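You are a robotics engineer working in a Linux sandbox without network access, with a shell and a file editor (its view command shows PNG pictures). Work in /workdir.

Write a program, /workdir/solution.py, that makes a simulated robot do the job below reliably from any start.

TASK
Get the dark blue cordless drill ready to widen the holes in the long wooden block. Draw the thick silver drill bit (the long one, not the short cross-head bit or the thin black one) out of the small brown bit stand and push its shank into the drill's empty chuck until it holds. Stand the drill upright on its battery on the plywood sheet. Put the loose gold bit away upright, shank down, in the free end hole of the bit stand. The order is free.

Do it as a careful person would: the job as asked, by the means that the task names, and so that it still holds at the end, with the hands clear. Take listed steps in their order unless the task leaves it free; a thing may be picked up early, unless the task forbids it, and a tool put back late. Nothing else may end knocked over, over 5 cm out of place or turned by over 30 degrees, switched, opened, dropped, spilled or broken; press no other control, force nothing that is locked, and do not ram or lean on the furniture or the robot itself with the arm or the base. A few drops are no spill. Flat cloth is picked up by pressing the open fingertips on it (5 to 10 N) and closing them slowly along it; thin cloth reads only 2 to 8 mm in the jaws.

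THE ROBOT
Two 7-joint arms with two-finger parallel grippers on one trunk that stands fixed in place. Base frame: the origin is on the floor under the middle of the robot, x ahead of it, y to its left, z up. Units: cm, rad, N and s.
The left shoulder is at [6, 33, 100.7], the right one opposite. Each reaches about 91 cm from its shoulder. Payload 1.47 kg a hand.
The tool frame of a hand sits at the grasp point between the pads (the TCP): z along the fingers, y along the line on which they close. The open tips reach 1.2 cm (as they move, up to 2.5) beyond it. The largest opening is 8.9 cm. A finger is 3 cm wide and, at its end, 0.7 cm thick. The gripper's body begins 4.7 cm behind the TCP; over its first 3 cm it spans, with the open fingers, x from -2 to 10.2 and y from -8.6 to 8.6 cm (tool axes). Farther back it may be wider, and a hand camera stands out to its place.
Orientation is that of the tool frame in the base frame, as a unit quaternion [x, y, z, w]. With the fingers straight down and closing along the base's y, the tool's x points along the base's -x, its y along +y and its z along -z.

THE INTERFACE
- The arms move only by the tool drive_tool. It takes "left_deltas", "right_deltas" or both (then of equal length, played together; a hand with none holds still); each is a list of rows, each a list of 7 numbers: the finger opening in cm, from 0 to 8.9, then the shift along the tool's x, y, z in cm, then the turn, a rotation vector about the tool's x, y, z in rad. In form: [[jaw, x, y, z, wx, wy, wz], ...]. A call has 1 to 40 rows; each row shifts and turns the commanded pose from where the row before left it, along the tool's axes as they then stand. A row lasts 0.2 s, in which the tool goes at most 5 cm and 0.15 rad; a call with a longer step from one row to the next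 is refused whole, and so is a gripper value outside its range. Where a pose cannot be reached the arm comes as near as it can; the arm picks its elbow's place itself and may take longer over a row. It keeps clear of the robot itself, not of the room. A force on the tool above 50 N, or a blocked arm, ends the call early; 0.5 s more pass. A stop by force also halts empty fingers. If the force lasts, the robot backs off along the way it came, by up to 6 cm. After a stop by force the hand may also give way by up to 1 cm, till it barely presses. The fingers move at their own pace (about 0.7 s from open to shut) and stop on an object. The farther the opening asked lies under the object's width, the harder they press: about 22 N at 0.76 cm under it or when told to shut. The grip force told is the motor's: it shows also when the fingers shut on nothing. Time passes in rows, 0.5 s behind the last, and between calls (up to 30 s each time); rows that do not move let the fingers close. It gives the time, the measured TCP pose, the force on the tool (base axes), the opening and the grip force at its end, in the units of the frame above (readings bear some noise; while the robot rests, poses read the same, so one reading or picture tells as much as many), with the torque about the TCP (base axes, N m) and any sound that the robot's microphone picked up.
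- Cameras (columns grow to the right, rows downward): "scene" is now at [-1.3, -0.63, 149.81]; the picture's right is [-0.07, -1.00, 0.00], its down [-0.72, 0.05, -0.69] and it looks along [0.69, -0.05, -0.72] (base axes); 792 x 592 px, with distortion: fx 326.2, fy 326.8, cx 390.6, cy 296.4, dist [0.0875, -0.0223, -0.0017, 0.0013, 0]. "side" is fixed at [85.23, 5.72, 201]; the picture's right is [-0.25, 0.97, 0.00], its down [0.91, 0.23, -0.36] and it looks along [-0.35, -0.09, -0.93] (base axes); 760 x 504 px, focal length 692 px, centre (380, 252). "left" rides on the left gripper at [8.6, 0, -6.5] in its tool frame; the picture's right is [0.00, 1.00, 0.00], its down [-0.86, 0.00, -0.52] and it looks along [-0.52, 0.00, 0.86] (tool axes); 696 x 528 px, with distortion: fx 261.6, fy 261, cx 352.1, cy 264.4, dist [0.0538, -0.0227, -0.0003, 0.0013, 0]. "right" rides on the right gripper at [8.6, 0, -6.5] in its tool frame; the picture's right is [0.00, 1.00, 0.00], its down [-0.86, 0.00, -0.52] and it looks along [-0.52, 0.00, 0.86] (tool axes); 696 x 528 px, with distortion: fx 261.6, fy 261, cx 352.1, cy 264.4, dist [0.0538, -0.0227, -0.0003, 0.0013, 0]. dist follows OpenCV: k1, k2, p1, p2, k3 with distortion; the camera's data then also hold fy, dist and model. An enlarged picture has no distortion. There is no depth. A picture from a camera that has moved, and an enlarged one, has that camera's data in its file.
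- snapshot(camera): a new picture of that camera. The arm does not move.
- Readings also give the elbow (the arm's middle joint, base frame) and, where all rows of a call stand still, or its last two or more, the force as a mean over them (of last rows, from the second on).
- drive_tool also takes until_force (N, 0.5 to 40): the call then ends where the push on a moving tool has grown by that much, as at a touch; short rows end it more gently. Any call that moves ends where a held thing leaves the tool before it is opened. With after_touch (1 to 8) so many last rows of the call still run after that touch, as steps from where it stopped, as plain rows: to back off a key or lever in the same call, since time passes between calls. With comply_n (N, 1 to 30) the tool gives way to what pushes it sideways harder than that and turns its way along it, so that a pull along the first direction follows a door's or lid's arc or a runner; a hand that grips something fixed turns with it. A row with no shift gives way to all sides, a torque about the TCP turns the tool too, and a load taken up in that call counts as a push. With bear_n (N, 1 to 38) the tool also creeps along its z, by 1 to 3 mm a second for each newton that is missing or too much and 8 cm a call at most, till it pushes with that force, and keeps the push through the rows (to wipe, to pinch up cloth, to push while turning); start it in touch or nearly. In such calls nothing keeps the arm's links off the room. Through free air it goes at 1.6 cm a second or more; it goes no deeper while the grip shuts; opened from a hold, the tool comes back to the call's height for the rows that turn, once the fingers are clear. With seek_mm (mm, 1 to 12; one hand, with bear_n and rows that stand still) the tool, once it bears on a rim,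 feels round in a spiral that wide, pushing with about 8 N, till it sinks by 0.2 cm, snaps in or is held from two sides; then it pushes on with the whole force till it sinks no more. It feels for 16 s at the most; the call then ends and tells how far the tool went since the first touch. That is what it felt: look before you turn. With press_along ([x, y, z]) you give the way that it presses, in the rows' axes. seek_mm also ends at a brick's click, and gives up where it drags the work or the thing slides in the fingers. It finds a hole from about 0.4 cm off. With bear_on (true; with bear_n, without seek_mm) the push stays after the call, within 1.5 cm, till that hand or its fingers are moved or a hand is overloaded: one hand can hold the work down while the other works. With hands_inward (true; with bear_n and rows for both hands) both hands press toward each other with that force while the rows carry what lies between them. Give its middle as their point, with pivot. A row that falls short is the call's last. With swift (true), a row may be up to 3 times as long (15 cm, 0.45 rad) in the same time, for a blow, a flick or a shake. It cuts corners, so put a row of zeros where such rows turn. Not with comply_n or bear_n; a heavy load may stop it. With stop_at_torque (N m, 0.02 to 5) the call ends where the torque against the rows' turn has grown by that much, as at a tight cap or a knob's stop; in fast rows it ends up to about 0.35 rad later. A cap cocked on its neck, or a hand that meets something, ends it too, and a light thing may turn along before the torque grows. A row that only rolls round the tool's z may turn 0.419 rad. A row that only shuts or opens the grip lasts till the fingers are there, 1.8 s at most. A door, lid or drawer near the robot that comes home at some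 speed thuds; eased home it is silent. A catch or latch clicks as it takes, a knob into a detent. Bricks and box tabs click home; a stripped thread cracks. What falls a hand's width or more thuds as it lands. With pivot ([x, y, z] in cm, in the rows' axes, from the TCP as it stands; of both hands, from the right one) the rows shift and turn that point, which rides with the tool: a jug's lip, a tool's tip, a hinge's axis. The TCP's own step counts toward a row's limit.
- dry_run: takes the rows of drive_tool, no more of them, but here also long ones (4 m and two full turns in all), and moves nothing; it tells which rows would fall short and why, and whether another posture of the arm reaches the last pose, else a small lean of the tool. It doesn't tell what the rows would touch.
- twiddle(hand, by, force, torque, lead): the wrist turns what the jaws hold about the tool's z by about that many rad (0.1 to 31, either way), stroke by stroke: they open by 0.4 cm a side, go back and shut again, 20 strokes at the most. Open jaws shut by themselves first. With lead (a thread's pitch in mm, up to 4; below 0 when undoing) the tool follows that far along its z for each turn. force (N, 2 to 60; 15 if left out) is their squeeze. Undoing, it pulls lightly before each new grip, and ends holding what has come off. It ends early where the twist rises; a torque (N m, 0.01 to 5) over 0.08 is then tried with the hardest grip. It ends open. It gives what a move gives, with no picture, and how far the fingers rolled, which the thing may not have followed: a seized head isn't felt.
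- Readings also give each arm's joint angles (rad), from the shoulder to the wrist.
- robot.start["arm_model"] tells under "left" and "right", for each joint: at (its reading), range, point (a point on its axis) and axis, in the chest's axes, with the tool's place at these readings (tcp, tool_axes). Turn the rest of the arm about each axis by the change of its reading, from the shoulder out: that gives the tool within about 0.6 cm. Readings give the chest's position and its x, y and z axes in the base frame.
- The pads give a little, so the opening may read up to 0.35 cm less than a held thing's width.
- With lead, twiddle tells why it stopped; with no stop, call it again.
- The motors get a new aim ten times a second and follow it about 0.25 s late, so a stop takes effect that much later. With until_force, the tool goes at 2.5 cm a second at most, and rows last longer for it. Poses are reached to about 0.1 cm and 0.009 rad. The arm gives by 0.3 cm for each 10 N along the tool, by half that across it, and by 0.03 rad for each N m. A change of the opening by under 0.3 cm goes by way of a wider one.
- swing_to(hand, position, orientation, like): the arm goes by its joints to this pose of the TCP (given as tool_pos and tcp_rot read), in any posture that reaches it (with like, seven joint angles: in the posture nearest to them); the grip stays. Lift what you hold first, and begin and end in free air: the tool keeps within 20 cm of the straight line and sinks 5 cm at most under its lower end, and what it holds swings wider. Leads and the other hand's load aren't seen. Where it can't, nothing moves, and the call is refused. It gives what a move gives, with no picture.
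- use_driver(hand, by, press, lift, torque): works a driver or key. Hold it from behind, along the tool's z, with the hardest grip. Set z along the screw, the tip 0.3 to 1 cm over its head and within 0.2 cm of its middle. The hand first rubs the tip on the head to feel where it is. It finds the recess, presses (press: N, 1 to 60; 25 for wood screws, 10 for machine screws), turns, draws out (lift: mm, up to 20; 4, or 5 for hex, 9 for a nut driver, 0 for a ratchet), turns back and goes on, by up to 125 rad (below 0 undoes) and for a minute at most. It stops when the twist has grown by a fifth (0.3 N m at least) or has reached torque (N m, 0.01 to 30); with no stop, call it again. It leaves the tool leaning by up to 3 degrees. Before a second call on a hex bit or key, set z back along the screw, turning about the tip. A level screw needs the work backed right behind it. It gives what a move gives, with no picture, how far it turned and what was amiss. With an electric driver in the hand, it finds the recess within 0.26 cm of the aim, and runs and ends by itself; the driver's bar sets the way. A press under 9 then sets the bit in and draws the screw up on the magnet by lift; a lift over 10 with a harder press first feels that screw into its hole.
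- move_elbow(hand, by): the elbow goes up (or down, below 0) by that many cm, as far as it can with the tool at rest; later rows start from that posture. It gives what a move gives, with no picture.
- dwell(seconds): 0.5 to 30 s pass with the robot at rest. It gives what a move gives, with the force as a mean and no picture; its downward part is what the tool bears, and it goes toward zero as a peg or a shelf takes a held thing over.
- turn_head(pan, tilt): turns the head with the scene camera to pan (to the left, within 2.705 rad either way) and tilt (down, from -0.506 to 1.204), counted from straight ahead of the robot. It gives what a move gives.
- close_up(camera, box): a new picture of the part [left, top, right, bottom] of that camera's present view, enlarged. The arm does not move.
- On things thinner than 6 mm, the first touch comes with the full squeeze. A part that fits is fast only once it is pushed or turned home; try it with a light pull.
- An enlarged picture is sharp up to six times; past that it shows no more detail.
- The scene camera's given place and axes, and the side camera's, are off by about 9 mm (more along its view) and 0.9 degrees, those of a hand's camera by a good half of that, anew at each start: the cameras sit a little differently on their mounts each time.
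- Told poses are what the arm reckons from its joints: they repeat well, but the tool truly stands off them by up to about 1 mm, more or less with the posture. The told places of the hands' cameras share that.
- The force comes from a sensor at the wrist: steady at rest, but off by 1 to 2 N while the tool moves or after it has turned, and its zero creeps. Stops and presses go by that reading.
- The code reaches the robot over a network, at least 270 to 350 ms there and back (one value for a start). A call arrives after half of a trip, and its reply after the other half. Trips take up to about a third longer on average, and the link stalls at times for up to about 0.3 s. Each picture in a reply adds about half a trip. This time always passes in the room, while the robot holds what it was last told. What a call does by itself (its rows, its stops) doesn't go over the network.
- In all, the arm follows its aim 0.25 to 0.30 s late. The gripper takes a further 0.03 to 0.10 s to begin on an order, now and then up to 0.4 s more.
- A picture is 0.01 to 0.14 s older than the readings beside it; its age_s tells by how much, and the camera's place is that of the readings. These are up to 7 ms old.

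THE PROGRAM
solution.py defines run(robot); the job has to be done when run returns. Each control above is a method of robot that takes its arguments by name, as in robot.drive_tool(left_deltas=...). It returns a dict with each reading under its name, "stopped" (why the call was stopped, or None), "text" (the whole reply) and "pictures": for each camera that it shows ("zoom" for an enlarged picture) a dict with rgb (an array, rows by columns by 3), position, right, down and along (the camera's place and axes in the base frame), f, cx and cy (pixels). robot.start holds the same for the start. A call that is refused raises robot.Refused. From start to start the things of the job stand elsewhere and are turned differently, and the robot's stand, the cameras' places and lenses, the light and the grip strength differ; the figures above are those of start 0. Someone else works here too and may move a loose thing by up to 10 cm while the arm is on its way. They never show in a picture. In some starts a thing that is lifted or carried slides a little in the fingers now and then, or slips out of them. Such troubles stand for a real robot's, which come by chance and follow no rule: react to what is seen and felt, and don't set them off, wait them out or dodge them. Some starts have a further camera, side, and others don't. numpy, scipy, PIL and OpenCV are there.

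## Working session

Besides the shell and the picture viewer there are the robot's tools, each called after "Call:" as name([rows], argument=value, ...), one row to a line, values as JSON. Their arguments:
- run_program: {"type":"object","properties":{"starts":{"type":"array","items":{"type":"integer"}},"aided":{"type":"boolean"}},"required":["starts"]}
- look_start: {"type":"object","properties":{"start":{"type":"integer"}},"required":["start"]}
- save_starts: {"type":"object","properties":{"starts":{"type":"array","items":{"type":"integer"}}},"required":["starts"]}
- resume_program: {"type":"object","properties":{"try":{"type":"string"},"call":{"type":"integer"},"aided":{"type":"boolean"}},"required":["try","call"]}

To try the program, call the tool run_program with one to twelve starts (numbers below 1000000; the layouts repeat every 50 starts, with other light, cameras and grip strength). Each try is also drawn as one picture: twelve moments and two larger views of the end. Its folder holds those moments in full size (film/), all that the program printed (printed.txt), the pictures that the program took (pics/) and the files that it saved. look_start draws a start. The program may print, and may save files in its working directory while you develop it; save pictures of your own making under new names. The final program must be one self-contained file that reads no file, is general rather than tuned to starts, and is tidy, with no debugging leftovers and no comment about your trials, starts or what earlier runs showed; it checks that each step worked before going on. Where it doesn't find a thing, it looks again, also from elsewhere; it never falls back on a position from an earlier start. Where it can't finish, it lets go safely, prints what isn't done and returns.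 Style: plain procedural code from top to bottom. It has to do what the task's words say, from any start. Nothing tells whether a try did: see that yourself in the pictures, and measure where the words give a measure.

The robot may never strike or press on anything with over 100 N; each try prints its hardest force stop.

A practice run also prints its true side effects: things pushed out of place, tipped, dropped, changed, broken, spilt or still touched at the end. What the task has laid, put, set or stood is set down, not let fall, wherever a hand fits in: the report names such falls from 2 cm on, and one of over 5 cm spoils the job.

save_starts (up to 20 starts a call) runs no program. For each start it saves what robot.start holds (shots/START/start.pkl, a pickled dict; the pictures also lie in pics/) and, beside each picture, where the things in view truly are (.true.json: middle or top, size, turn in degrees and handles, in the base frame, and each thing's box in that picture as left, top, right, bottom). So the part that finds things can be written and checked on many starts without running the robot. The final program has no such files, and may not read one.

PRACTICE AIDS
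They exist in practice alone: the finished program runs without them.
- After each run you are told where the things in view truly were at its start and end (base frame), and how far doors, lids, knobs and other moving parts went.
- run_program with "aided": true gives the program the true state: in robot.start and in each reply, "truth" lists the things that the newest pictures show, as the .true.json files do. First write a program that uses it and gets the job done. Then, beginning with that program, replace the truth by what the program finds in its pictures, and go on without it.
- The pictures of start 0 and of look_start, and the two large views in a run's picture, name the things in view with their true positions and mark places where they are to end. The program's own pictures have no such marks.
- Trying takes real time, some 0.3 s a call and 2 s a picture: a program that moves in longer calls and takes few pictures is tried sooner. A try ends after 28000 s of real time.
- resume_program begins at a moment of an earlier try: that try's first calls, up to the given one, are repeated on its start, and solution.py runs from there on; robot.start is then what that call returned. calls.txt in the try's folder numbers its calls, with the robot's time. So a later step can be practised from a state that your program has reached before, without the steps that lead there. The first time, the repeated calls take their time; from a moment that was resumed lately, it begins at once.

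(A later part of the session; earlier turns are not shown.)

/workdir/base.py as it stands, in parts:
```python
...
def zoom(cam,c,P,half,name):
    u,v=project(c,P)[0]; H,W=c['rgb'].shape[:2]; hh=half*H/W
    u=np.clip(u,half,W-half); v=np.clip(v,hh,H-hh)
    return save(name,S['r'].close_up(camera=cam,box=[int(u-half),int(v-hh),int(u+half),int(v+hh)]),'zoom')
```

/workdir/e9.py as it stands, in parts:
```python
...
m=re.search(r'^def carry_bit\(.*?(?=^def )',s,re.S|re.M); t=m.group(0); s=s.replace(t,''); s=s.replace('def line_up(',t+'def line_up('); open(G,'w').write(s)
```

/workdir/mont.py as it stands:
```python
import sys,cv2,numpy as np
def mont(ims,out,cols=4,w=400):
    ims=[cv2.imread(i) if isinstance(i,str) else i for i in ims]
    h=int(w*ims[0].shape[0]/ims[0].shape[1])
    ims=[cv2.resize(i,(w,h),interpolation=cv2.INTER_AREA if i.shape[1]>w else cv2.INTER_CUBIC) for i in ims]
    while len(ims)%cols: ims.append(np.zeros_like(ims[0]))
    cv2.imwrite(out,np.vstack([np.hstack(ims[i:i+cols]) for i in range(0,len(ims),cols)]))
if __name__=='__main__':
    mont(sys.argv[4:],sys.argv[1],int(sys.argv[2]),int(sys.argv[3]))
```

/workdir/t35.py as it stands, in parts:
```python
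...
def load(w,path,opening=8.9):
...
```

View /workdir/v/m.png

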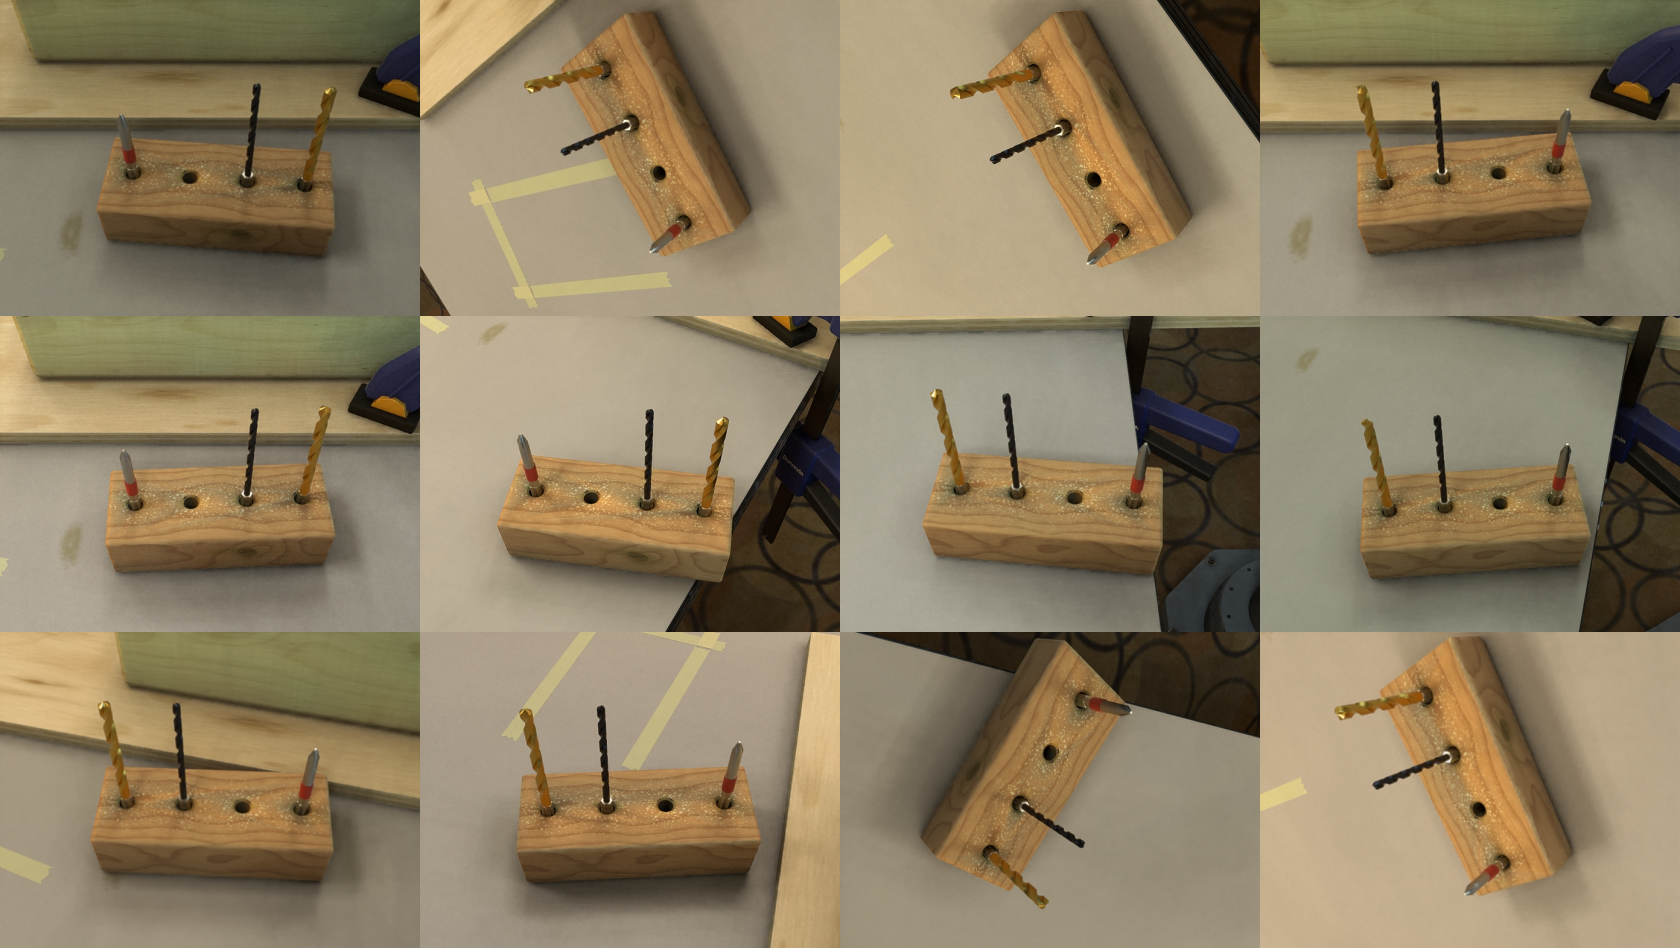

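View /workdir/runs/067_start250/film.png

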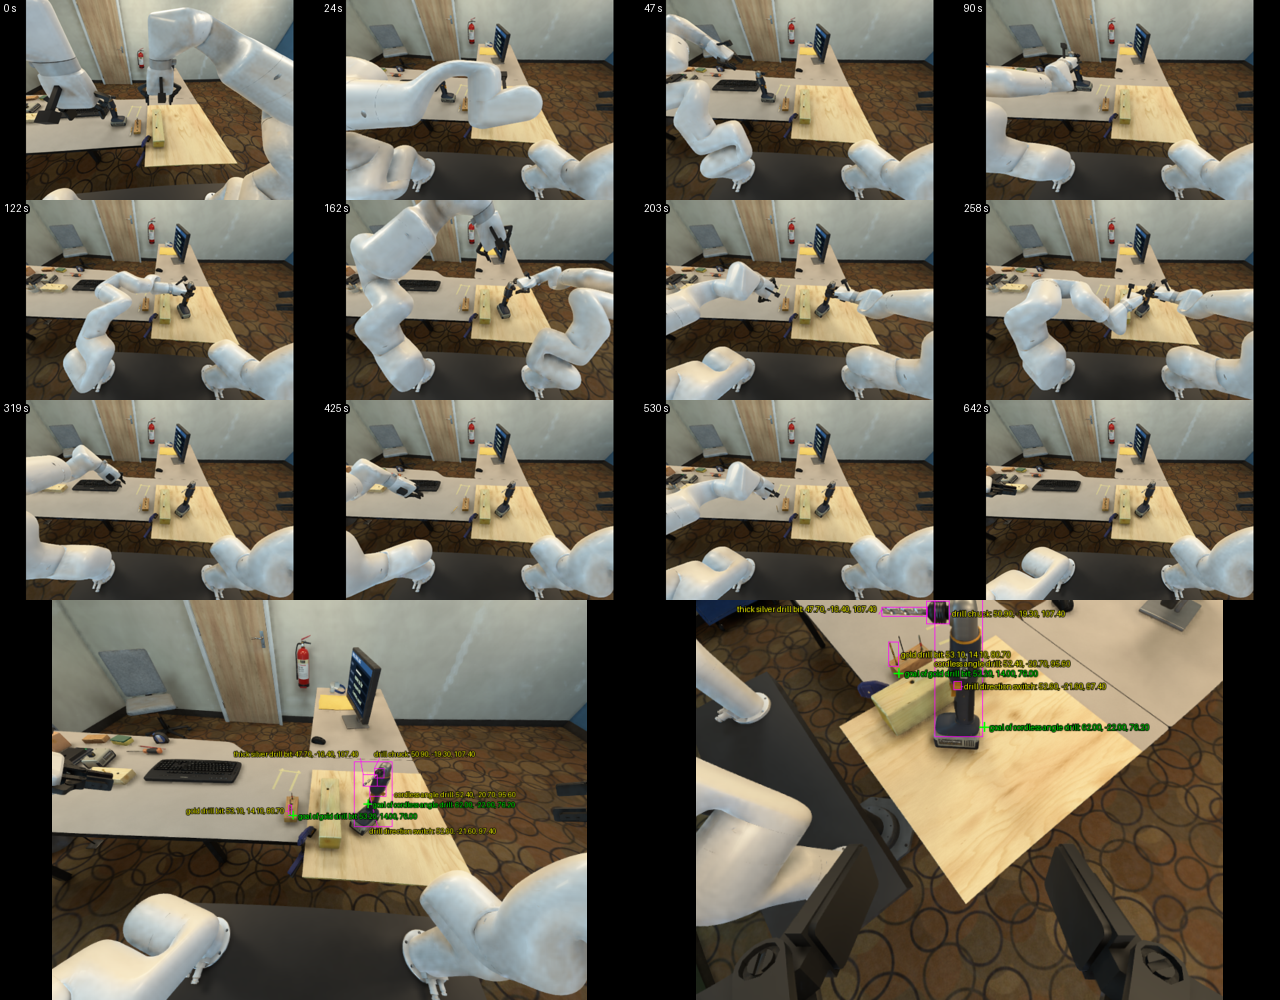

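Call:
run_program(starts=[258,260,261,263,265,267,269,270,272,273,297,321])

```text
start 258: the program ran to its end; ended at 530 s after 236 calls; force stops 0; side effects: none; picture: runs/068_start258/film.png
truly, at the start (base frame, cm): drill chuck middle [65.0, 21.1, 106.2], turned to -0.0 degrees (shut 0.0, open 360.0); cordless angle drill middle [65.0, 23.1, 94.4], turned -90.0 degrees; plywood sheet top [62.0, -32.0, 76.2], turned 90.0 degrees; gold drill bit middle [54.7, 10.0, 75.3], turned 90.0 degrees; first bit stand hole top [46.7, 24.6, 76.0], turned 106.0 degrees
truly, at the end (base frame, cm): drill chuck middle [52.8, -29.8, 107.4], turned to -1.7 degrees (shut 0.0, open 360.0); cordless angle drill middle [54.4, -31.1, 95.6], turned 140.0 degrees; plywood sheet top [62.0, -32.0, 76.2], turned 90.0 degrees; gold drill bit middle [46.9, 24.7, 80.7], turned 0.0 degrees; first bit stand hole top [46.9, 24.6, 76.0], turned 108.0 degrees; thick silver drill bit middle [49.5, -27.0, 107.4], turned 50.0 degrees; drill direction switch middle [54.6, -32.0, 97.4], slid to 0.5 (shut -0.5, open 0.5); drill trigger middle [54.0, -30.9, 94.1], slid to -0.0 (shut 0.0, open 0.7)
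truly, parts that move: drill chuck turns from 0 (shut) to 360 (open) degrees: -0 at the start, -1.7 to 0.1 on the way, -1.7 at the end; drill direction switch slides from -5 (shut) to 5 (open) mm: 5 at the start, 5 to 5 on the way, 5 at the end; drill trigger slides from 0 (shut) to 7 (open) mm: -0 at the start, -0 to -0 on the way, -0 at the end; sleep key slides from 0 (shut) to 2 (open) mm: -0 at the start, -0 to -0 on the way, -0 at the end; mute key slides from 0 (shut) to 2 (open) mm: -0 at the start, -0 to -0 on the way, -0 at the end; quieter key slides from 0 (shut) to 2 (open) mm: -0 at the start, -0 to -0 on the way, -0 at the end; louder key slides from 0 (shut) to 2 (open) mm: -0 at the start, -0 to -0 on the way, -0 at the end; zoom key slides from 0 (shut) to 2 (open) mm: -0 at the start, -0 to -0 on the way, -0 at the end

start 260: the program ran to its end; ended at 518 s after 225 calls; force stops 0; side effects: none; picture: runs/068_start260/film.png
truly, at the start (base frame, cm): drill chuck middle [70.0, 26.1, 106.2], turned to -0.0 degrees (shut 0.0, open 360.0); cordless angle drill middle [70.0, 28.1, 94.4], turned -90.0 degrees; plywood sheet top [67.0, -27.0, 76.2], turned 90.0 degrees; gold drill bit middle [59.7, 15.0, 75.3], turned 90.0 degrees; first bit stand hole top [68.8, 8.2, 76.0], turned 5.0 degrees; bar clamp middle [47.4, 0.5, 68.1], turned 152.0 degrees; wooden block middle [60.7, -9.2, 80.6], turned 90.0 degrees
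truly, at the end (base frame, cm): drill chuck middle [54.7, -25.0, 107.4], turned to -0.3 degrees (shut 0.0, open 360.0); cordless angle drill middle [56.3, -26.3, 95.6], turned 139.0 degrees; plywood sheet top [67.0, -27.0, 76.2], turned 90.0 degrees; gold drill bit middle [68.8, 8.2, 80.7], turned 2.0 degrees; first bit stand hole top [68.8, 8.2, 76.0], turned 5.0 degrees; thick silver drill bit middle [51.5, -22.2, 107.4], turned -131.0 degrees; drill direction switch middle [56.6, -27.2, 97.4], slid to 0.5 (shut -0.5, open 0.5); drill trigger middle [56.0, -26.1, 94.1], slid to -0.0 (shut 0.0, open 0.7)
truly, parts that move: drill chuck turns from 0 (shut) to 360 (open) degrees: -0 at the start, -0.3 to -0 on the way, -0.3 at the end; drill direction switch slides from -5 (shut) to 5 (open) mm: 5 at the start, 5 to 5 on the way, 5 at the end; drill trigger slides from 0 (shut) to 7 (open) mm: -0 at the start, -0 to -0 on the way, -0 at the end; sleep key slides from 0 (shut) to 2 (open) mm: -0 at the start, -0 to -0 on the way, -0 at the end; mute key slides from 0 (shut) to 2 (open) mm: -0 at the start, -0 to -0 on the way, -0 at the end; zoom key slides from 0 (shut) to 2 (open) mm: -0 at the start, -0 to -0 on the way, -0 at the end; escape key slides from 0 (shut) to 4 (open) mm: -0 at the start, -0 to -0 on the way, -0 at the end; sliding clamp jaw slides from 0 (shut) to 135 (open) mm: 41.7 at the start, 41.7 to 41.7 on the way, 41.7 at the end

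start 261: the program ran to its end; ended at 604 s after 263 calls; force stops 0; side effects: none; picture: runs/068_start261/film.png
truly, at the start (base frame, cm): drill chuck middle [65.0, 26.0, 106.2], turned to -0.0 degrees (shut 0.0, open 360.0); cordless angle drill middle [65.0, 28.1, 94.4], turned -90.0 degrees; plywood sheet top [62.0, -27.0, 76.2], turned 90.0 degrees; gold drill bit middle [54.8, 15.0, 75.3], turned 90.0 degrees; first bit stand hole top [46.3, 27.3, 76.0], turned -160.0 degrees
truly, at the end (base frame, cm): drill chuck middle [53.4, -25.7, 107.4], turned to 2.8 degrees (shut 0.0, open 360.0); cordless angle drill middle [55.0, -27.0, 95.6], turned 140.0 degrees; plywood sheet top [62.0, -27.0, 76.2], turned 90.0 degrees; gold drill bit middle [46.3, 27.3, 80.8], turned 163.0 degrees; first bit stand hole top [46.3, 27.3, 76.0], turned -160.0 degrees; thick silver drill bit middle [50.1, -23.0, 107.4], turned -130.0 degrees; drill direction switch middle [55.2, -27.9, 97.4], slid to 0.5 (shut -0.5, open 0.5); drill trigger middle [54.6, -26.8, 94.1], slid to -0.0 (shut 0.0, open 0.7)
truly, parts that move: drill chuck turns from 0 (shut) to 360 (open) degrees: -0 at the start, -0 to 2.8 on the way, 2.8 at the end; drill direction switch slides from -5 (shut) to 5 (open) mm: 5 at the start, 5 to 5 on the way, 5 at the end; drill trigger slides from 0 (shut) to 7 (open) mm: -0 at the start, -0 to -0 on the way, -0 at the end; sleep key slides from 0 (shut) to 2 (open) mm: -0 at the start, -0 to -0 on the way, -0 at the end; mute key slides from 0 (shut) to 2 (open) mm: -0 at the start, -0 to -0 on the way, -0 at the end; zoom key slides from 0 (shut) to 2 (open) mm: -0 at the start, -0 to -0 on the way, -0 at the end; escape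 key slides from 0 (shut) to 4 (open) mm: -0 at the start, -0 to -0 on the way, -0 at the end; sliding clamp jaw slides from 0 (shut) to 135 (open) mm: 41.7 at the start, 41.7 to 41.7 on the way, 41.7 at the end
Trouble in putting the gold bit away: the fingers missed the gold bit

start 263: the program ran to its end; ended at 614 s after 272 calls; force stops 0; side effects: none; picture: runs/068_start263/film.png
truly, at the start (base frame, cm): drill chuck middle [65.0, 26.0, 106.2], turned to -0.0 degrees (shut 0.0, open 360.0); cordless angle drill middle [65.0, 28.1, 94.4], turned -90.0 degrees; plywood sheet top [62.0, -27.0, 76.2], turned 90.0 degrees; gold drill bit middle [54.8, 15.0, 75.3], turned 90.0 degrees; first bit stand hole top [44.0, 30.1, 76.0], turned 118.0 degrees; drill direction switch middle [65.5, 28.9, 96.2], slid to 0.5 (shut -0.5, open 0.5); thick silver drill bit middle [47.2, 24.0, 80.7], turned 118.0 degrees
truly, at the end (base frame, cm): drill chuck middle [54.7, -25.2, 107.4], turned to 0.3 degrees (shut 0.0, open 360.0); cordless angle drill middle [56.2, -26.5, 95.6], turned 139.0 degrees; plywood sheet top [62.0, -27.0, 76.2], turned 90.0 degrees; gold drill bit middle [44.0, 30.2, 80.8], turned 175.0 degrees; first bit stand hole top [44.0, 30.1, 76.0], turned 118.0 degrees; thick silver drill bit middle [51.4, -22.4, 107.4], turned 49.0 degrees; drill direction switch middle [56.5, -27.4, 97.4], slid to 0.5 (shut -0.5, open 0.5); drill trigger middle [55.9, -26.3, 94.1], slid to -0.0 (shut 0.0, open 0.7)
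truly, parts that move: drill chuck turns from 0 (shut) to 360 (open) degrees: -0 at the start, -0 to 0.4 on the way, 0.3 at the end; drill direction switch slides from -5 (shut) to 5 (open) mm: 5 at the start, 5 to 5 on the way, 5 at the end; drill trigger slides from 0 (shut) to 7 (open) mm: -0 at the start, -0 to -0 on the way, -0 at the end; sleep key slides from 0 (shut) to 2 (open) mm: -0 at the start, -0 to -0 on the way, -0 at the end; mute key slides from 0 (shut) to 2 (open) mm: -0 at the start, -0 to -0 on the way, -0 at the end; zoom key slides from 0 (shut) to 2 (open) mm: -0 at the start, -0 to -0 on the way, -0 at the end; escape key slides from 0 (shut) to 4 (open) mm: -0 at the start, -0 to -0 on the way, -0 at the end; sliding clamp jaw slides from 0 (shut) to 135 (open) mm: 41.7 at the start, 41.7 to 41.7 on the way, 41.7 at the end
Trouble in putting the gold bit away: the fingers missed the gold bit

start 265: the program ran to its end; ended at 581 s after 263 calls; force stops 0; side effects: none; picture: runs/068_start265/film.png
truly, at the start (base frame, cm): drill chuck middle [70.0, 26.0, 106.2], turned to -0.0 degrees (shut 0.0, open 360.0); cordless angle drill middle [70.0, 28.1, 94.4], turned -90.0 degrees; plywood sheet top [67.0, -27.0, 76.2], turned 90.0 degrees; gold drill bit middle [59.8, 15.0, 75.3], turned 90.0 degrees; first bit stand hole top [61.4, 9.8, 76.0], turned 158.0 degrees; bar clamp middle [47.4, 0.5, 68.1], turned 152.0 degrees; wooden block middle [60.6, -9.2, 80.6], turned 90.0 degrees
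truly, at the end (base frame, cm): drill chuck middle [54.7, -24.6, 107.4], turned to 0.1 degrees (shut 0.0, open 360.0); cordless angle drill middle [56.2, -25.9, 95.6], turned 138.0 degrees; plywood sheet top [67.0, -27.0, 76.2], turned 90.0 degrees; gold drill bit middle [61.3, 9.8, 80.7], turned -162.0 degrees; first bit stand hole top [61.4, 9.8, 76.0], turned 158.0 degrees; thick silver drill bit middle [51.5, -21.7, 107.4], turned 48.0 degrees; drill direction switch middle [56.5, -26.8, 97.4], slid to 0.5 (shut -0.5, open 0.5); drill trigger middle [55.9, -25.6, 94.1], slid to -0.0 (shut 0.0, open 0.7)
truly, parts that move: drill chuck turns from 0 (shut) to 360 (open) degrees: -0 at the start, -0 to 0.3 on the way, 0.1 at the end; drill direction switch slides from -5 (shut) to 5 (open) mm: 5 at the start, 5 to 5 on the way, 5 at the end; drill trigger slides from 0 (shut) to 7 (open) mm: -0 at the start, -0 to -0 on the way, -0 at the end; sleep key slides from 0 (shut) to 2 (open) mm: -0 at the start, -0 to -0 on the way, -0 at the end; mute key slides from 0 (shut) to 2 (open) mm: -0 at the start, -0 to -0 on the way, -0 at the end; zoom key slides from 0 (shut) to 2 (open) mm: -0 at the start, -0 to -0 on the way, -0 at the end; escape key slides from 0 (shut) to 4 (open) mm: -0 at the start, -0 to -0 on the way, -0 at the end; quieter key slides from 0 (shut) to 2 (open) mm: -0 at the start, -0 to -0 on the way, -0 at the end
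Trouble in putting the gold bit away: the fingers missed the gold bit

start 267: the program ran to its end; ended at 593 s after 267 calls; force stops 0; side effects: none; picture: runs/068_start267/film.png
truly, at the start (base frame, cm): drill chuck middle [70.0, 31.0, 106.2], turned to -0.0 degrees (shut 0.0, open 360.0); cordless angle drill middle [70.0, 33.1, 94.4], turned -90.0 degrees; plywood sheet top [67.0, -22.0, 76.2], turned 90.0 degrees; gold drill bit middle [59.8, 20.0, 75.3], turned 90.0 degrees; first bit stand hole top [59.6, 36.3, 76.0], turned 44.0 degrees
truly, at the end (base frame, cm): drill chuck middle [53.6, -19.7, 107.4], turned to 1.7 degrees (shut 0.0, open 360.0); cordless angle drill middle [55.1, -21.1, 95.6], turned 138.0 degrees; plywood sheet top [67.0, -22.0, 76.2], turned 90.0 degrees; gold drill bit middle [59.6, 36.4, 80.7], turned -107.0 degrees; first bit stand hole top [59.6, 36.3, 76.0], turned 44.0 degrees; thick silver drill bit middle [50.4, -16.8, 107.4], turned 48.0 degrees; drill direction switch middle [55.3, -22.0, 97.4], slid to 0.5 (shut -0.5, open 0.5)
truly, parts that move: drill chuck turns from 0 (shut) to 360 (open) degrees: -0 at the start, -0 to 1.9 on the way, 1.7 at the end; drill direction switch slides from -5 (shut) to 5 (open) mm: 5 at the start, 5 to 5 on the way, 5 at the end; drill trigger slides from 0 (shut) to 7 (open) mm: -0 at the start, -0 to -0 on the way, -0 at the end; sleep key slides from 0 (shut) to 2 (open) mm: -0 at the start, -0 to -0 on the way, -0 at the end; mute key slides from 0 (shut) to 2 (open) mm: -0 at the start, -0 to -0 on the way, -0 at the end; zoom key slides from 0 (shut) to 2 (open) mm: -0 at the start, -0 to -0 on the way, -0 at the end; escape key slides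 from 0 (shut) to 4 (open) mm: -0 at the start, -0 to -0 on the way, -0 at the end; web key slides from 0 (shut) to 2 (open) mm: -0 at the start, -0 to -0 on the way, -0 at the end
Trouble in putting the gold bit away: the gold bit did not come up with the fingers

start 269: the program ran to its end; ended at 523 s after 227 calls; force stops 0; side effects: none; picture: runs/068_start269/film.png
truly, at the start (base frame, cm): drill chuck middle [65.0, 26.1, 106.2], turned to -0.0 degrees (shut 0.0, open 360.0); cordless angle drill middle [65.0, 28.1, 94.4], turned -90.0 degrees; plywood sheet top [62.0, -27.0, 76.2], turned 90.0 degrees; gold drill bit middle [54.7, 15.0, 75.3], turned 90.0 degrees; first bit stand hole top [57.8, 22.5, 76.0], turned 9.0 degrees; bar clamp middle [42.4, 0.5, 68.1], turned 152.0 degrees; wooden block middle [55.7, -9.2, 80.6], turned 90.0 degrees; drill direction switch middle [65.5, 28.9, 96.2], slid to 0.5 (shut -0.5, open 0.5); drill trigger middle [65.0, 27.6, 92.9], slid to -0.0 (shut 0.0, open 0.7)
truly, at the end (base frame, cm): drill chuck middle [54.9, -24.7, 107.4], turned to 0.1 degrees (shut 0.0, open 360.0); cordless angle drill middle [56.3, -26.2, 95.6], turned 134.0 degrees; plywood sheet top [62.0, -27.0, 76.2], turned 90.0 degrees; gold drill bit middle [57.7, 22.5, 80.7], turned 23.0 degrees; first bit stand hole top [57.8, 22.5, 76.0], turned 9.0 degrees; thick silver drill bit middle [51.9, -21.6, 107.4], turned 44.0 degrees; drill direction switch middle [56.5, -27.1, 97.4], slid to 0.5 (shut -0.5, open 0.5); drill trigger middle [56.0, -25.9, 94.1], slid to -0.0 (shut 0.0, open 0.7)
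truly, parts that move: drill chuck turns from 0 (shut) to 360 (open) degrees: -0 at the start, -0 to 0.3 on the way, 0.1 at the end; drill direction switch slides from -5 (shut) to 5 (open) mm: 5 at the start, 5 to 5 on the way, 5 at the end; drill trigger slides from 0 (shut) to 7 (open) mm: -0 at the start, -0 to -0 on the way, -0 at the end; sleep key slides from 0 (shut) to 2 (open) mm: -0 at the start, -0 to -0 on the way, -0 at the end; mute key slides from 0 (shut) to 2 (open) mm: -0 at the start, -0 to -0 on the way, -0 at the end; zoom key slides from 0 (shut) to 2 (open) mm: -0 at the start, -0 to -0 on the way, -0 at the end; escape key slides from 0 (shut) to 4 (open) mm: -0 at the start, -0 to -0 on the way, -0 at the end; sliding clamp jaw slides from 0 (shut) to 135 (open) mm: 41.7 at the start, 41.7 to 41.7 on the way, 41.7 at the end

start 270: the program ran to its end; ended at 618 s after 277 calls; force stops 0; side effects: none; picture: runs/068_start270/film.png
truly, at the start (base frame, cm): drill chuck middle [65.0, 31.0, 106.2], turned to -0.0 degrees (shut 0.0, open 360.0); cordless angle drill middle [65.0, 33.1, 94.4], turned -90.0 degrees; plywood sheet top [62.0, -22.0, 76.2], turned 90.0 degrees; gold drill bit middle [54.8, 20.0, 75.3], turned 90.0 degrees; first bit stand hole top [67.1, 11.5, 76.0], turned -17.0 degrees
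truly, at the end (base frame, cm): drill chuck middle [49.9, -19.6, 107.4], turned to -0.9 degrees (shut 0.0, open 360.0); cordless angle drill middle [51.4, -21.0, 95.6], turned 137.0 degrees; plywood sheet top [62.0, -22.0, 76.2], turned 90.0 degrees; gold drill bit middle [67.1, 11.7, 80.7], turned -17.0 degrees; first bit stand hole top [67.1, 11.6, 76.0], turned -17.0 degrees; thick silver drill bit middle [46.8, -16.7, 107.4], turned -133.0 degrees; drill direction switch middle [51.7, -21.9, 97.4], slid to 0.5 (shut -0.5, open 0.5); drill trigger middle [51.1, -20.7, 94.1], slid to -0.0 (shut 0.0, open 0.7)
truly, parts that move: drill chuck turns from 0 (shut) to 360 (open) degrees: -0 at the start, -0.9 to -0 on the way, -0.9 at the end; drill direction switch slides from -5 (shut) to 5 (open) mm: 5 at the start, 5 to 5 on the way, 5 at the end; drill trigger slides from 0 (shut) to 7 (open) mm: -0 at the start, -0 to -0 on the way, -0 at the end; sleep key slides from 0 (shut) to 2 (open) mm: -0 at the start, -0 to -0 on the way, -0 at the end; mute key slides from 0 (shut) to 2 (open) mm: -0 at the start, -0 to -0 on the way, -0 at the end; escape key slides from 0 (shut) to 4 (open) mm: -0 at the start, -0 to -0 on the way, -0 at the end; zoom key slides from 0 (shut) to 2 (open) mm: -0 at the start, -0 to -0 on the way, -0 at the end; sliding clamp jaw slides from 0 (shut) to 135 (open) mm: 41.7 at the start, 41.7 to 41.7 on the way, 41.7 at the end

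start 272: the program ran to its end; ended at 602 s after 256 calls; force stops 0; side effects: none; picture: runs/068_start272/film.png
truly, at the start (base frame, cm): drill chuck middle [70.0, 26.0, 106.2], turned to -0.0 degrees (shut 0.0, open 360.0); cordless angle drill middle [70.0, 28.1, 94.4], turned -90.0 degrees; plywood sheet top [67.0, -27.0, 76.2], turned 90.0 degrees; gold drill bit middle [59.8, 15.0, 75.3], turned 90.0 degrees; first bit stand hole top [71.9, 6.4, 76.0], turned -17.0 degrees
truly, at the end (base frame, cm): drill chuck middle [53.9, -24.4, 107.4], turned to -2.4 degrees (shut 0.0, open 360.0); cordless angle drill middle [55.4, -25.8, 95.6], turned 137.0 degrees; plywood sheet top [67.0, -27.0, 76.2], turned 90.0 degrees; gold drill bit middle [72.0, 6.5, 80.7], turned 41.0 degrees; first bit stand hole top [71.9, 6.4, 76.0], turned -17.0 degrees; thick silver drill bit middle [50.7, -21.5, 107.4], turned -133.0 degrees; drill direction switch middle [55.6, -26.7, 97.4], slid to 0.5 (shut -0.5, open 0.5); drill trigger middle [55.1, -25.5, 94.1], slid to -0.0 (shut 0.0, open 0.7)
truly, parts that move: drill chuck turns from 0 (shut) to 360 (open) degrees: -0 at the start, -2.4 to -0 on the way, -2.4 at the end; drill direction switch slides from -5 (shut) to 5 (open) mm: 5 at the start, 5 to 5 on the way, 5 at the end; drill trigger slides from 0 (shut) to 7 (open) mm: -0 at the start, -0 to -0 on the way, -0 at the end; sleep key slides from 0 (shut) to 2 (open) mm: -0 at the start, -0 to -0 on the way, -0 at the end; mute key slides from 0 (shut) to 2 (open) mm: -0 at the start, -0 to -0 on the way, -0 at the end; zoom key slides from 0 (shut) to 2 (open) mm: -0 at the start, -0 to -0 on the way, -0 at the end; escape key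 slides from 0 (shut) to 4 (open) mm: -0 at the start, -0 to -0 on the way, -0 at the end; sliding clamp jaw slides from 0 (shut) to 135 (open) mm: 41.7 at the start, 41.7 to 41.7 on the way, 41.7 at the end

start 273: the program ran to its end; ended at 595 s after 261 calls; force stops 0; side effects: none; picture: runs/068_start273/film.png
truly, at the start (base frame, cm): drill chuck middle [60.0, 21.0, 106.2], turned to -0.0 degrees (shut 0.0, open 360.0); cordless angle drill middle [60.0, 23.1, 94.4], turned -90.0 degrees; plywood sheet top [57.0, -32.0, 76.2], turned 90.0 degrees; gold drill bit middle [49.8, 10.0, 75.3], turned 90.0 degrees; first bit stand hole top [51.6, 16.3, 76.0], turned -15.0 degrees
truly, at the end (base frame, cm): drill chuck middle [53.5, -29.9, 107.4], turned to 0.3 degrees (shut 0.0, open 360.0); cordless angle drill middle [55.0, -31.2, 95.6], turned 138.0 degrees; plywood sheet top [57.0, -32.0, 76.2], turned 90.0 degrees; gold drill bit middle [51.5, 16.3, 80.7], turned -29.0 degrees; first bit stand hole top [51.6, 16.3, 76.0], turned -15.0 degrees; thick silver drill bit middle [50.3, -27.0, 107.4], turned 48.0 degrees; drill direction switch middle [55.3, -32.1, 97.4], slid to 0.5 (shut -0.5, open 0.5); drill trigger middle [54.7, -30.9, 94.1], slid to -0.0 (shut 0.0, open 0.7)
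truly, parts that move: drill chuck turns from 0 (shut) to 360 (open) degrees: -0 at the start, -0.2 to 0.3 on the way, 0.3 at the end; drill direction switch slides from -5 (shut) to 5 (open) mm: 5 at the start, 5 to 5 on the way, 5 at the end; drill trigger slides from 0 (shut) to 7 (open) mm: -0 at the start, -0 to -0 on the way, -0 at the end; sleep key slides from 0 (shut) to 2 (open) mm: -0 at the start, -0 to -0 on the way, -0 at the end; mute key slides from 0 (shut) to 2 (open) mm: -0 at the start, -0 to -0 on the way, -0 at the end; quieter key slides from 0 (shut) to 2 (open) mm: -0 at the start, -0 to -0 on the way, -0 at the end; louder key slides from 0 (shut) to 2 (open) mm: -0 at the start, -0 to -0 on the way, -0 at the end; escape key slides from 0 (shut) to 4 (open) mm: -0 at the start, -0 to -0 on the way, -0 at the end

start 297: the program ran to its end; ended at 515 s after 230 calls; force stops 0; side effects: none; picture: runs/068_start297/film.png
truly, at the start (base frame, cm): drill chuck middle [60.0, 31.0, 106.2], turned to -0.0 degrees (shut 0.0, open 360.0); cordless angle drill middle [60.0, 33.1, 94.4], turned -90.0 degrees; plywood sheet top [57.0, -22.0, 76.2], turned 90.0 degrees; gold drill bit middle [49.7, 20.0, 75.3], turned 90.0 degrees; first bit stand hole top [43.1, 25.2, 76.0], turned -141.0 degrees
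truly, at the end (base frame, cm): drill chuck middle [53.8, -19.6, 107.4], turned to -2.6 degrees (shut 0.0, open 360.0); cordless angle drill middle [55.3, -20.9, 95.6], turned 138.0 degrees; plywood sheet top [57.0, -22.0, 76.2], turned 90.0 degrees; gold drill bit middle [43.1, 25.0, 80.7], turned 16.0 degrees; first bit stand hole top [43.1, 25.2, 76.0], turned -141.0 degrees; thick silver drill bit middle [50.6, -16.6, 107.4], turned -132.0 degrees; drill direction switch middle [55.6, -21.8, 97.4], slid to 0.5 (shut -0.5, open 0.5)
truly, parts that move: drill chuck turns from 0 (shut) to 360 (open) degrees: -0 at the start, -2.6 to -0 on the way, -2.6 at the end; drill direction switch slides from -5 (shut) to 5 (open) mm: 5 at the start, 5 to 5 on the way, 5 at the end; drill trigger slides from 0 (shut) to 7 (open) mm: -0 at the start, -0 to -0 on the way, -0 at the end; sleep key slides from 0 (shut) to 2 (open) mm: -0 at the start, -0 to -0 on the way, -0 at the end; mute key slides from 0 (shut) to 2 (open) mm: -0 at the start, -0 to -0 on the way, -0 at the end; escape key slides from 0 (shut) to 4 (open) mm: -0 at the start, -0 to -0 on the way, -0 at the end; quieter key slides from 0 (shut) to 2 (open) mm: -0 at the start, -0 to -0 on the way, -0 at the end; zoom key slides from 0 (shut) to 2 (open) mm: -0 at the start, -0 to -0 on the way, -0 at the end

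start 321: the program ran to its end; ended at 707 s after 311 calls; force stops 0; side effects: none; picture: runs/068_start321/film.png
truly, at the start (base frame, cm): drill chuck middle [65.0, 26.1, 106.2], turned to -0.0 degrees (shut 0.0, open 360.0); cordless angle drill middle [65.0, 28.1, 94.4], turned -90.0 degrees; plywood sheet top [62.0, -27.0, 76.2], turned 90.0 degrees; gold drill bit middle [54.7, 15.0, 75.3], turned 90.0 degrees; first bit stand hole top [84.7, 26.0, 76.0], turned -14.0 degrees; wooden block middle [55.7, -9.2, 80.6], turned 90.0 degrees; bar clamp middle [42.4, 0.5, 68.1], turned 152.0 degrees
truly, at the end (base frame, cm): drill chuck middle [53.1, -24.7, 107.4], turned to 1.0 degrees (shut 0.0, open 360.0); cordless angle drill middle [54.6, -26.1, 95.6], turned 137.0 degrees; plywood sheet top [62.0, -27.0, 76.2], turned 90.0 degrees; gold drill bit middle [84.7, 26.0, 80.7], turned 141.0 degrees; first bit stand hole top [84.7, 26.0, 76.0], turned -14.0 degrees; thick silver drill bit middle [49.9, -21.7, 107.4], turned -133.0 degrees; drill direction switch middle [54.8, -27.0, 97.4], slid to 0.5 (shut -0.5, open 0.5); drill trigger middle [54.2, -25.8, 94.1], slid to -0.0 (shut 0.0, open 0.7)
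truly, parts that move: drill chuck turns from 0 (shut) to 360 (open) degrees: -0 at the start, -0 to 1.1 on the way, 1 at the end; drill direction switch slides from -5 (shut) to 5 (open) mm: 5 at the start, 5 to 5 on the way, 5 at the end; drill trigger slides from 0 (shut) to 7 (open) mm: -0 at the start, -0 to -0 on the way, -0 at the end; sleep key slides from 0 (shut) to 2 (open) mm: -0 at the start, -0 to -0 on the way, -0 at the end; mute key slides from 0 (shut) to 2 (open) mm: -0 at the start, -0 to -0 on the way, -0 at the end; zoom key slides from 0 (shut) to 2 (open) mm: -0 at the start, -0 to -0 on the way, -0 at the end; escape key slides from 0 (shut) to 4 (open) mm: -0 at the start, -0 to -0 on the way, -0 at the end; sliding clamp jaw slides from 0 (shut) to 135 (open) mm: 41.7 at the start, 41.7 to 41.7 on the way, 41.7 at the end
Trouble in putting the gold bit away: the fingers missed the gold bit
```

```bash
cd /workdir && cmp solution.py fallback7.py && cmp solution.py runs/068_start321/solution.py && echo same; grep -nE "print\(|open\(|pickle|imwrite|imread|truth|Spy|keep\(|import " solution.py; grep -n "#" solution.py; cat > ends.py <<'EOF'
import sys,glob,cv2,numpy as np
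from mont import mont
ims=[cv2.imread(sorted(glob.glob(d+'/pics/*zoom.png'))[-2]) for d in sorted(glob.glob('runs/068_*'))]
for d in sorted(glob.glob('runs/06[78]_*')):
    names=sorted(glob.glob(d+'/pics/*.png'))
    import json
    sc=[n for n in names if 'zoom' in n and json.load(open(n[:-4]+'.json'))['position'][2]>145 and json.load(open(n[:-4]+'.json'))['position'][0]<3]
    ims.append(cv2.resize(cv2.imread(sc[1]),ims[0].shape[1::-1]))
mont(ims,'v/m.png',6,300)
EOF
python3 ends.py; grep -H . runs/06[78]_*/printed.txt | cut -c1-140
```

```text
same
5:import itertools
7:import cv2
8:import numpy as np
9:from scipy import ndimage
10:from scipy.optimize import least_squares
11:from scipy.spatial import KDTree
12:from scipy.spatial.transform import Rotation
1372:            print(f'Trouble in {name}: {trouble}')
1373:    print(f'Not done: {name}')
1380:        print('Not done: standing the drill on the plywood, fitting the silver bit and putting the gold bit away')
1387:        print('Not done: fitting the silver bit')
15:WIDE = 8.9                      # largest finger opening
16:PINCH = 1.6                     # opening round a thin bit
17:LEANS = (0.08, -0.08, 0.16, -0.16)  # sideways tilts (rad) for pinching a bit that lies next to something
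18:SLANTS = (0.3, -0.3, 0.6, -0.6)     # lengthwise tilts for one that lies far off
19:FINGER_END = 2.45               # tips of nearly shut fingers beyond the TCP
22:BLOCK_HOLE = 7.6                # the block's two holes, from its middle
24:CHUCK_RISE, CHUCK_REACH = 2.65, 5.85  # the chuck's mouth above and ahead of the ring's middle
27:SLOTS = (5.25, 1.75, -1.75, -5.25)  # holes along the stand, the free end first
29:SURVEY_VIEWS = ((15, 0, 73, 180), (-8, -60, 60, 90), (15, 30, 60, 90), (-8, 0, 45, 0),  # y of the aim; yaw, pitch, roll
31:EYE = np.array([8.6, 0, -6.5])  # the hand's camera and its axes, in tool axes
39:# ---------------------------------------------------------------- geometry
86:# ---------------------------------------------------------------- arm model and clearance
253:# ---------------------------------------------------------------- moving
386:# ---------------------------------------------------------------- pictures
396:    if camera != 'scene':  # keep the tool's place in step with its camera's
479:# ---------------------------------------------------------------- camera mounts
524:    desks = heights[:, None] - (PLYWOOD_THICK, STAND_HEIGHT, BLOCK_HEIGHT)  # all three wooden tops have to agree
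529:# ---------------------------------------------------------------- finding things
812:# ---------------------------------------------------------------- keeping track of things
912:    guesses = list(itertools.product(readings, world['orders']))  # an order: the free, black, cross-head and silver slots
928:# ---------------------------------------------------------------- the drill
1046:# ---------------------------------------------------------------- the bits
1151:        ready = 1 < back < 4 and roll > 0 and lean == slant == 0 and way[1] > -0.2  # a shank pointing right would flip the wrist
1153:        hover = middle - tool @ [1.5, 0, 15.2]  # from here the camera sees the bit clear of the fingers
1346:# ---------------------------------------------------------------- the job
runs/067_start238/printed.txt:Trouble in putting the gold bit away: the fingers missed the gold bit
runs/067_start248/printed.txt:Trouble in putting the gold bit away: the fingers missed the gold bit
runs/067_start250/printed.txt:Trouble in putting the gold bit away: the left arm was stopped on its way
runs/067_start251/printed.txt:Trouble in putting the gold bit away: the gold bit did not come up with the fingers
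runs/067_start253/printed.txt:Trouble in putting the gold bit away: the fingers missed the gold bit
runs/067_start255/printed.txt:Trouble in putting the gold bit away: the fingers missed the gold bit
runs/067_start257/printed.txt:Trouble in putting the gold bit away: the fingers missed the gold bit
runs/068_start261/printed.txt:Trouble in putting the gold bit away: the fingers missed the gold bit
runs/068_start263/printed.txt:Trouble in putting the gold bit away: the fingers missed the gold bit
runs/068_start265/printed.txt:Trouble in putting the gold bit away: the fingers missed the gold bit
runs/068_start267/printed.txt:Trouble in putting the gold bit away: the gold bit did not come up with the fingers
runs/068_start321/printed.txt:Trouble in putting the gold bit away: the fingers missed the gold bit
```

View /workdir/v/m.png

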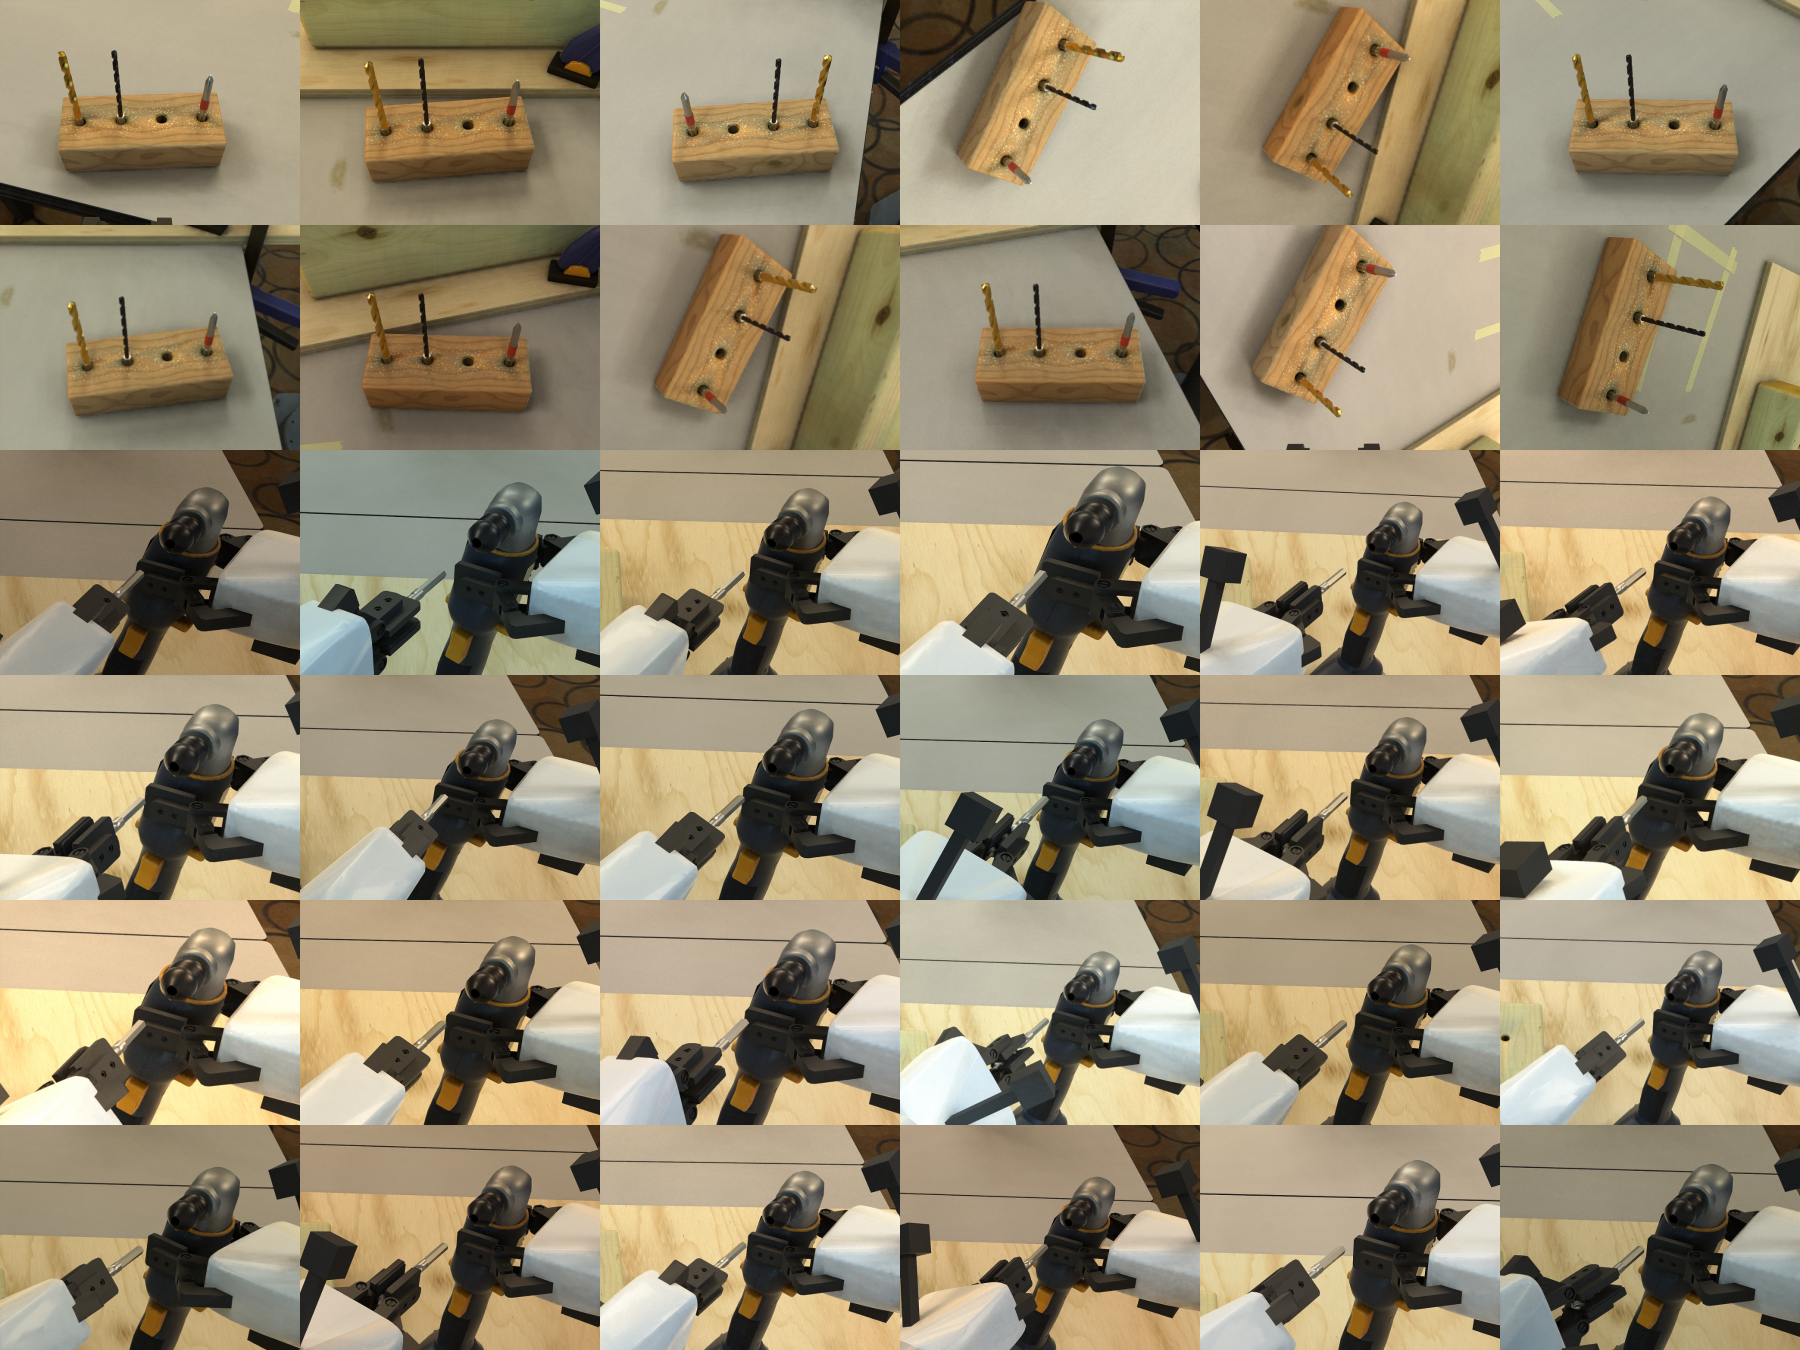

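```bash
cd /workdir && python3 mont.py v/m.png 8 225 $(ls runs/067_start250/pics/*.png | tail -40); tail -125 runs/067_start250/calls.txt | head -75 | tr '\n' ';'
```

```text
177 349.9 s close_up;178 352.6 s swing_to;179 353.6 s drive_tool;180 353.9 s close_up;181 356.6 s swing_to;182 357.6 s drive_tool;183 357.9 s close_up;184 380.5 s swing_to;185 381.9 s swing_to;186 382.9 s drive_tool;187 383.2 s close_up;188 391.4 s swing_to;189 393.4 s swing_to;190 393.7 s dry_run;191 395.3 s drive_tool;192 395.6 s close_up;193 403.3 s drive_tool;194 406.3 s drive_tool;195 407.9 s drive_tool;196 409.5 s drive_tool;197 410.5 s dry_run;198 415.4 s drive_tool;199 416.9 s drive_tool;200 418.6 s drive_tool;201 420.6 s drive_tool;202 423.2 s swing_to;203 425.0 s drive_tool;204 425.3 s close_up;205 428.1 s swing_to;206 429.1 s drive_tool;207 429.4 s close_up;208 432.2 s swing_to;209 433.2 s drive_tool;210 433.5 s close_up;211 451.5 s swing_to;212 452.5 s drive_tool;213 452.8 s close_up;214 458.2 s swing_to;215 458.5 s dry_run;216 459.9 s drive_tool;217 460.2 s close_up;218 468.1 s drive_tool;219 471.2 s drive_tool;220 472.6 s drive_tool;221 474.4 s drive_tool;222 474.8 s dry_run;223 475.1 s dry_run;224 475.6 s dry_run;225 476.0 s dry_run;226 482.9 s drive_tool;227 483.3 s dry_run;228 486.2 s drive_tool;229 487.9 s drive_tool;230 491.3 s swing_to;231 493.4 s swing_to;232 494.4 s drive_tool;233 494.6 s close_up;234 497.6 s swing_to;235 498.6 s drive_tool;236 498.9 s close_up;237 501.5 s swing_to;238 502.5 s drive_tool;239 502.8 s close_up;240 506.0 s swing_to;241 507.0 s drive_tool;242 507.3 s close_up;243 511.8 s swing_to;244 513.1 s swing_to;245 516.2 s swing_to;246 517.2 s drive_tool;247 517.6 s close_up;248 522.3 s swing_to;249 523.3 s drive_tool;250 523.6 s close_up;251 526.4 s swing_to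;
```

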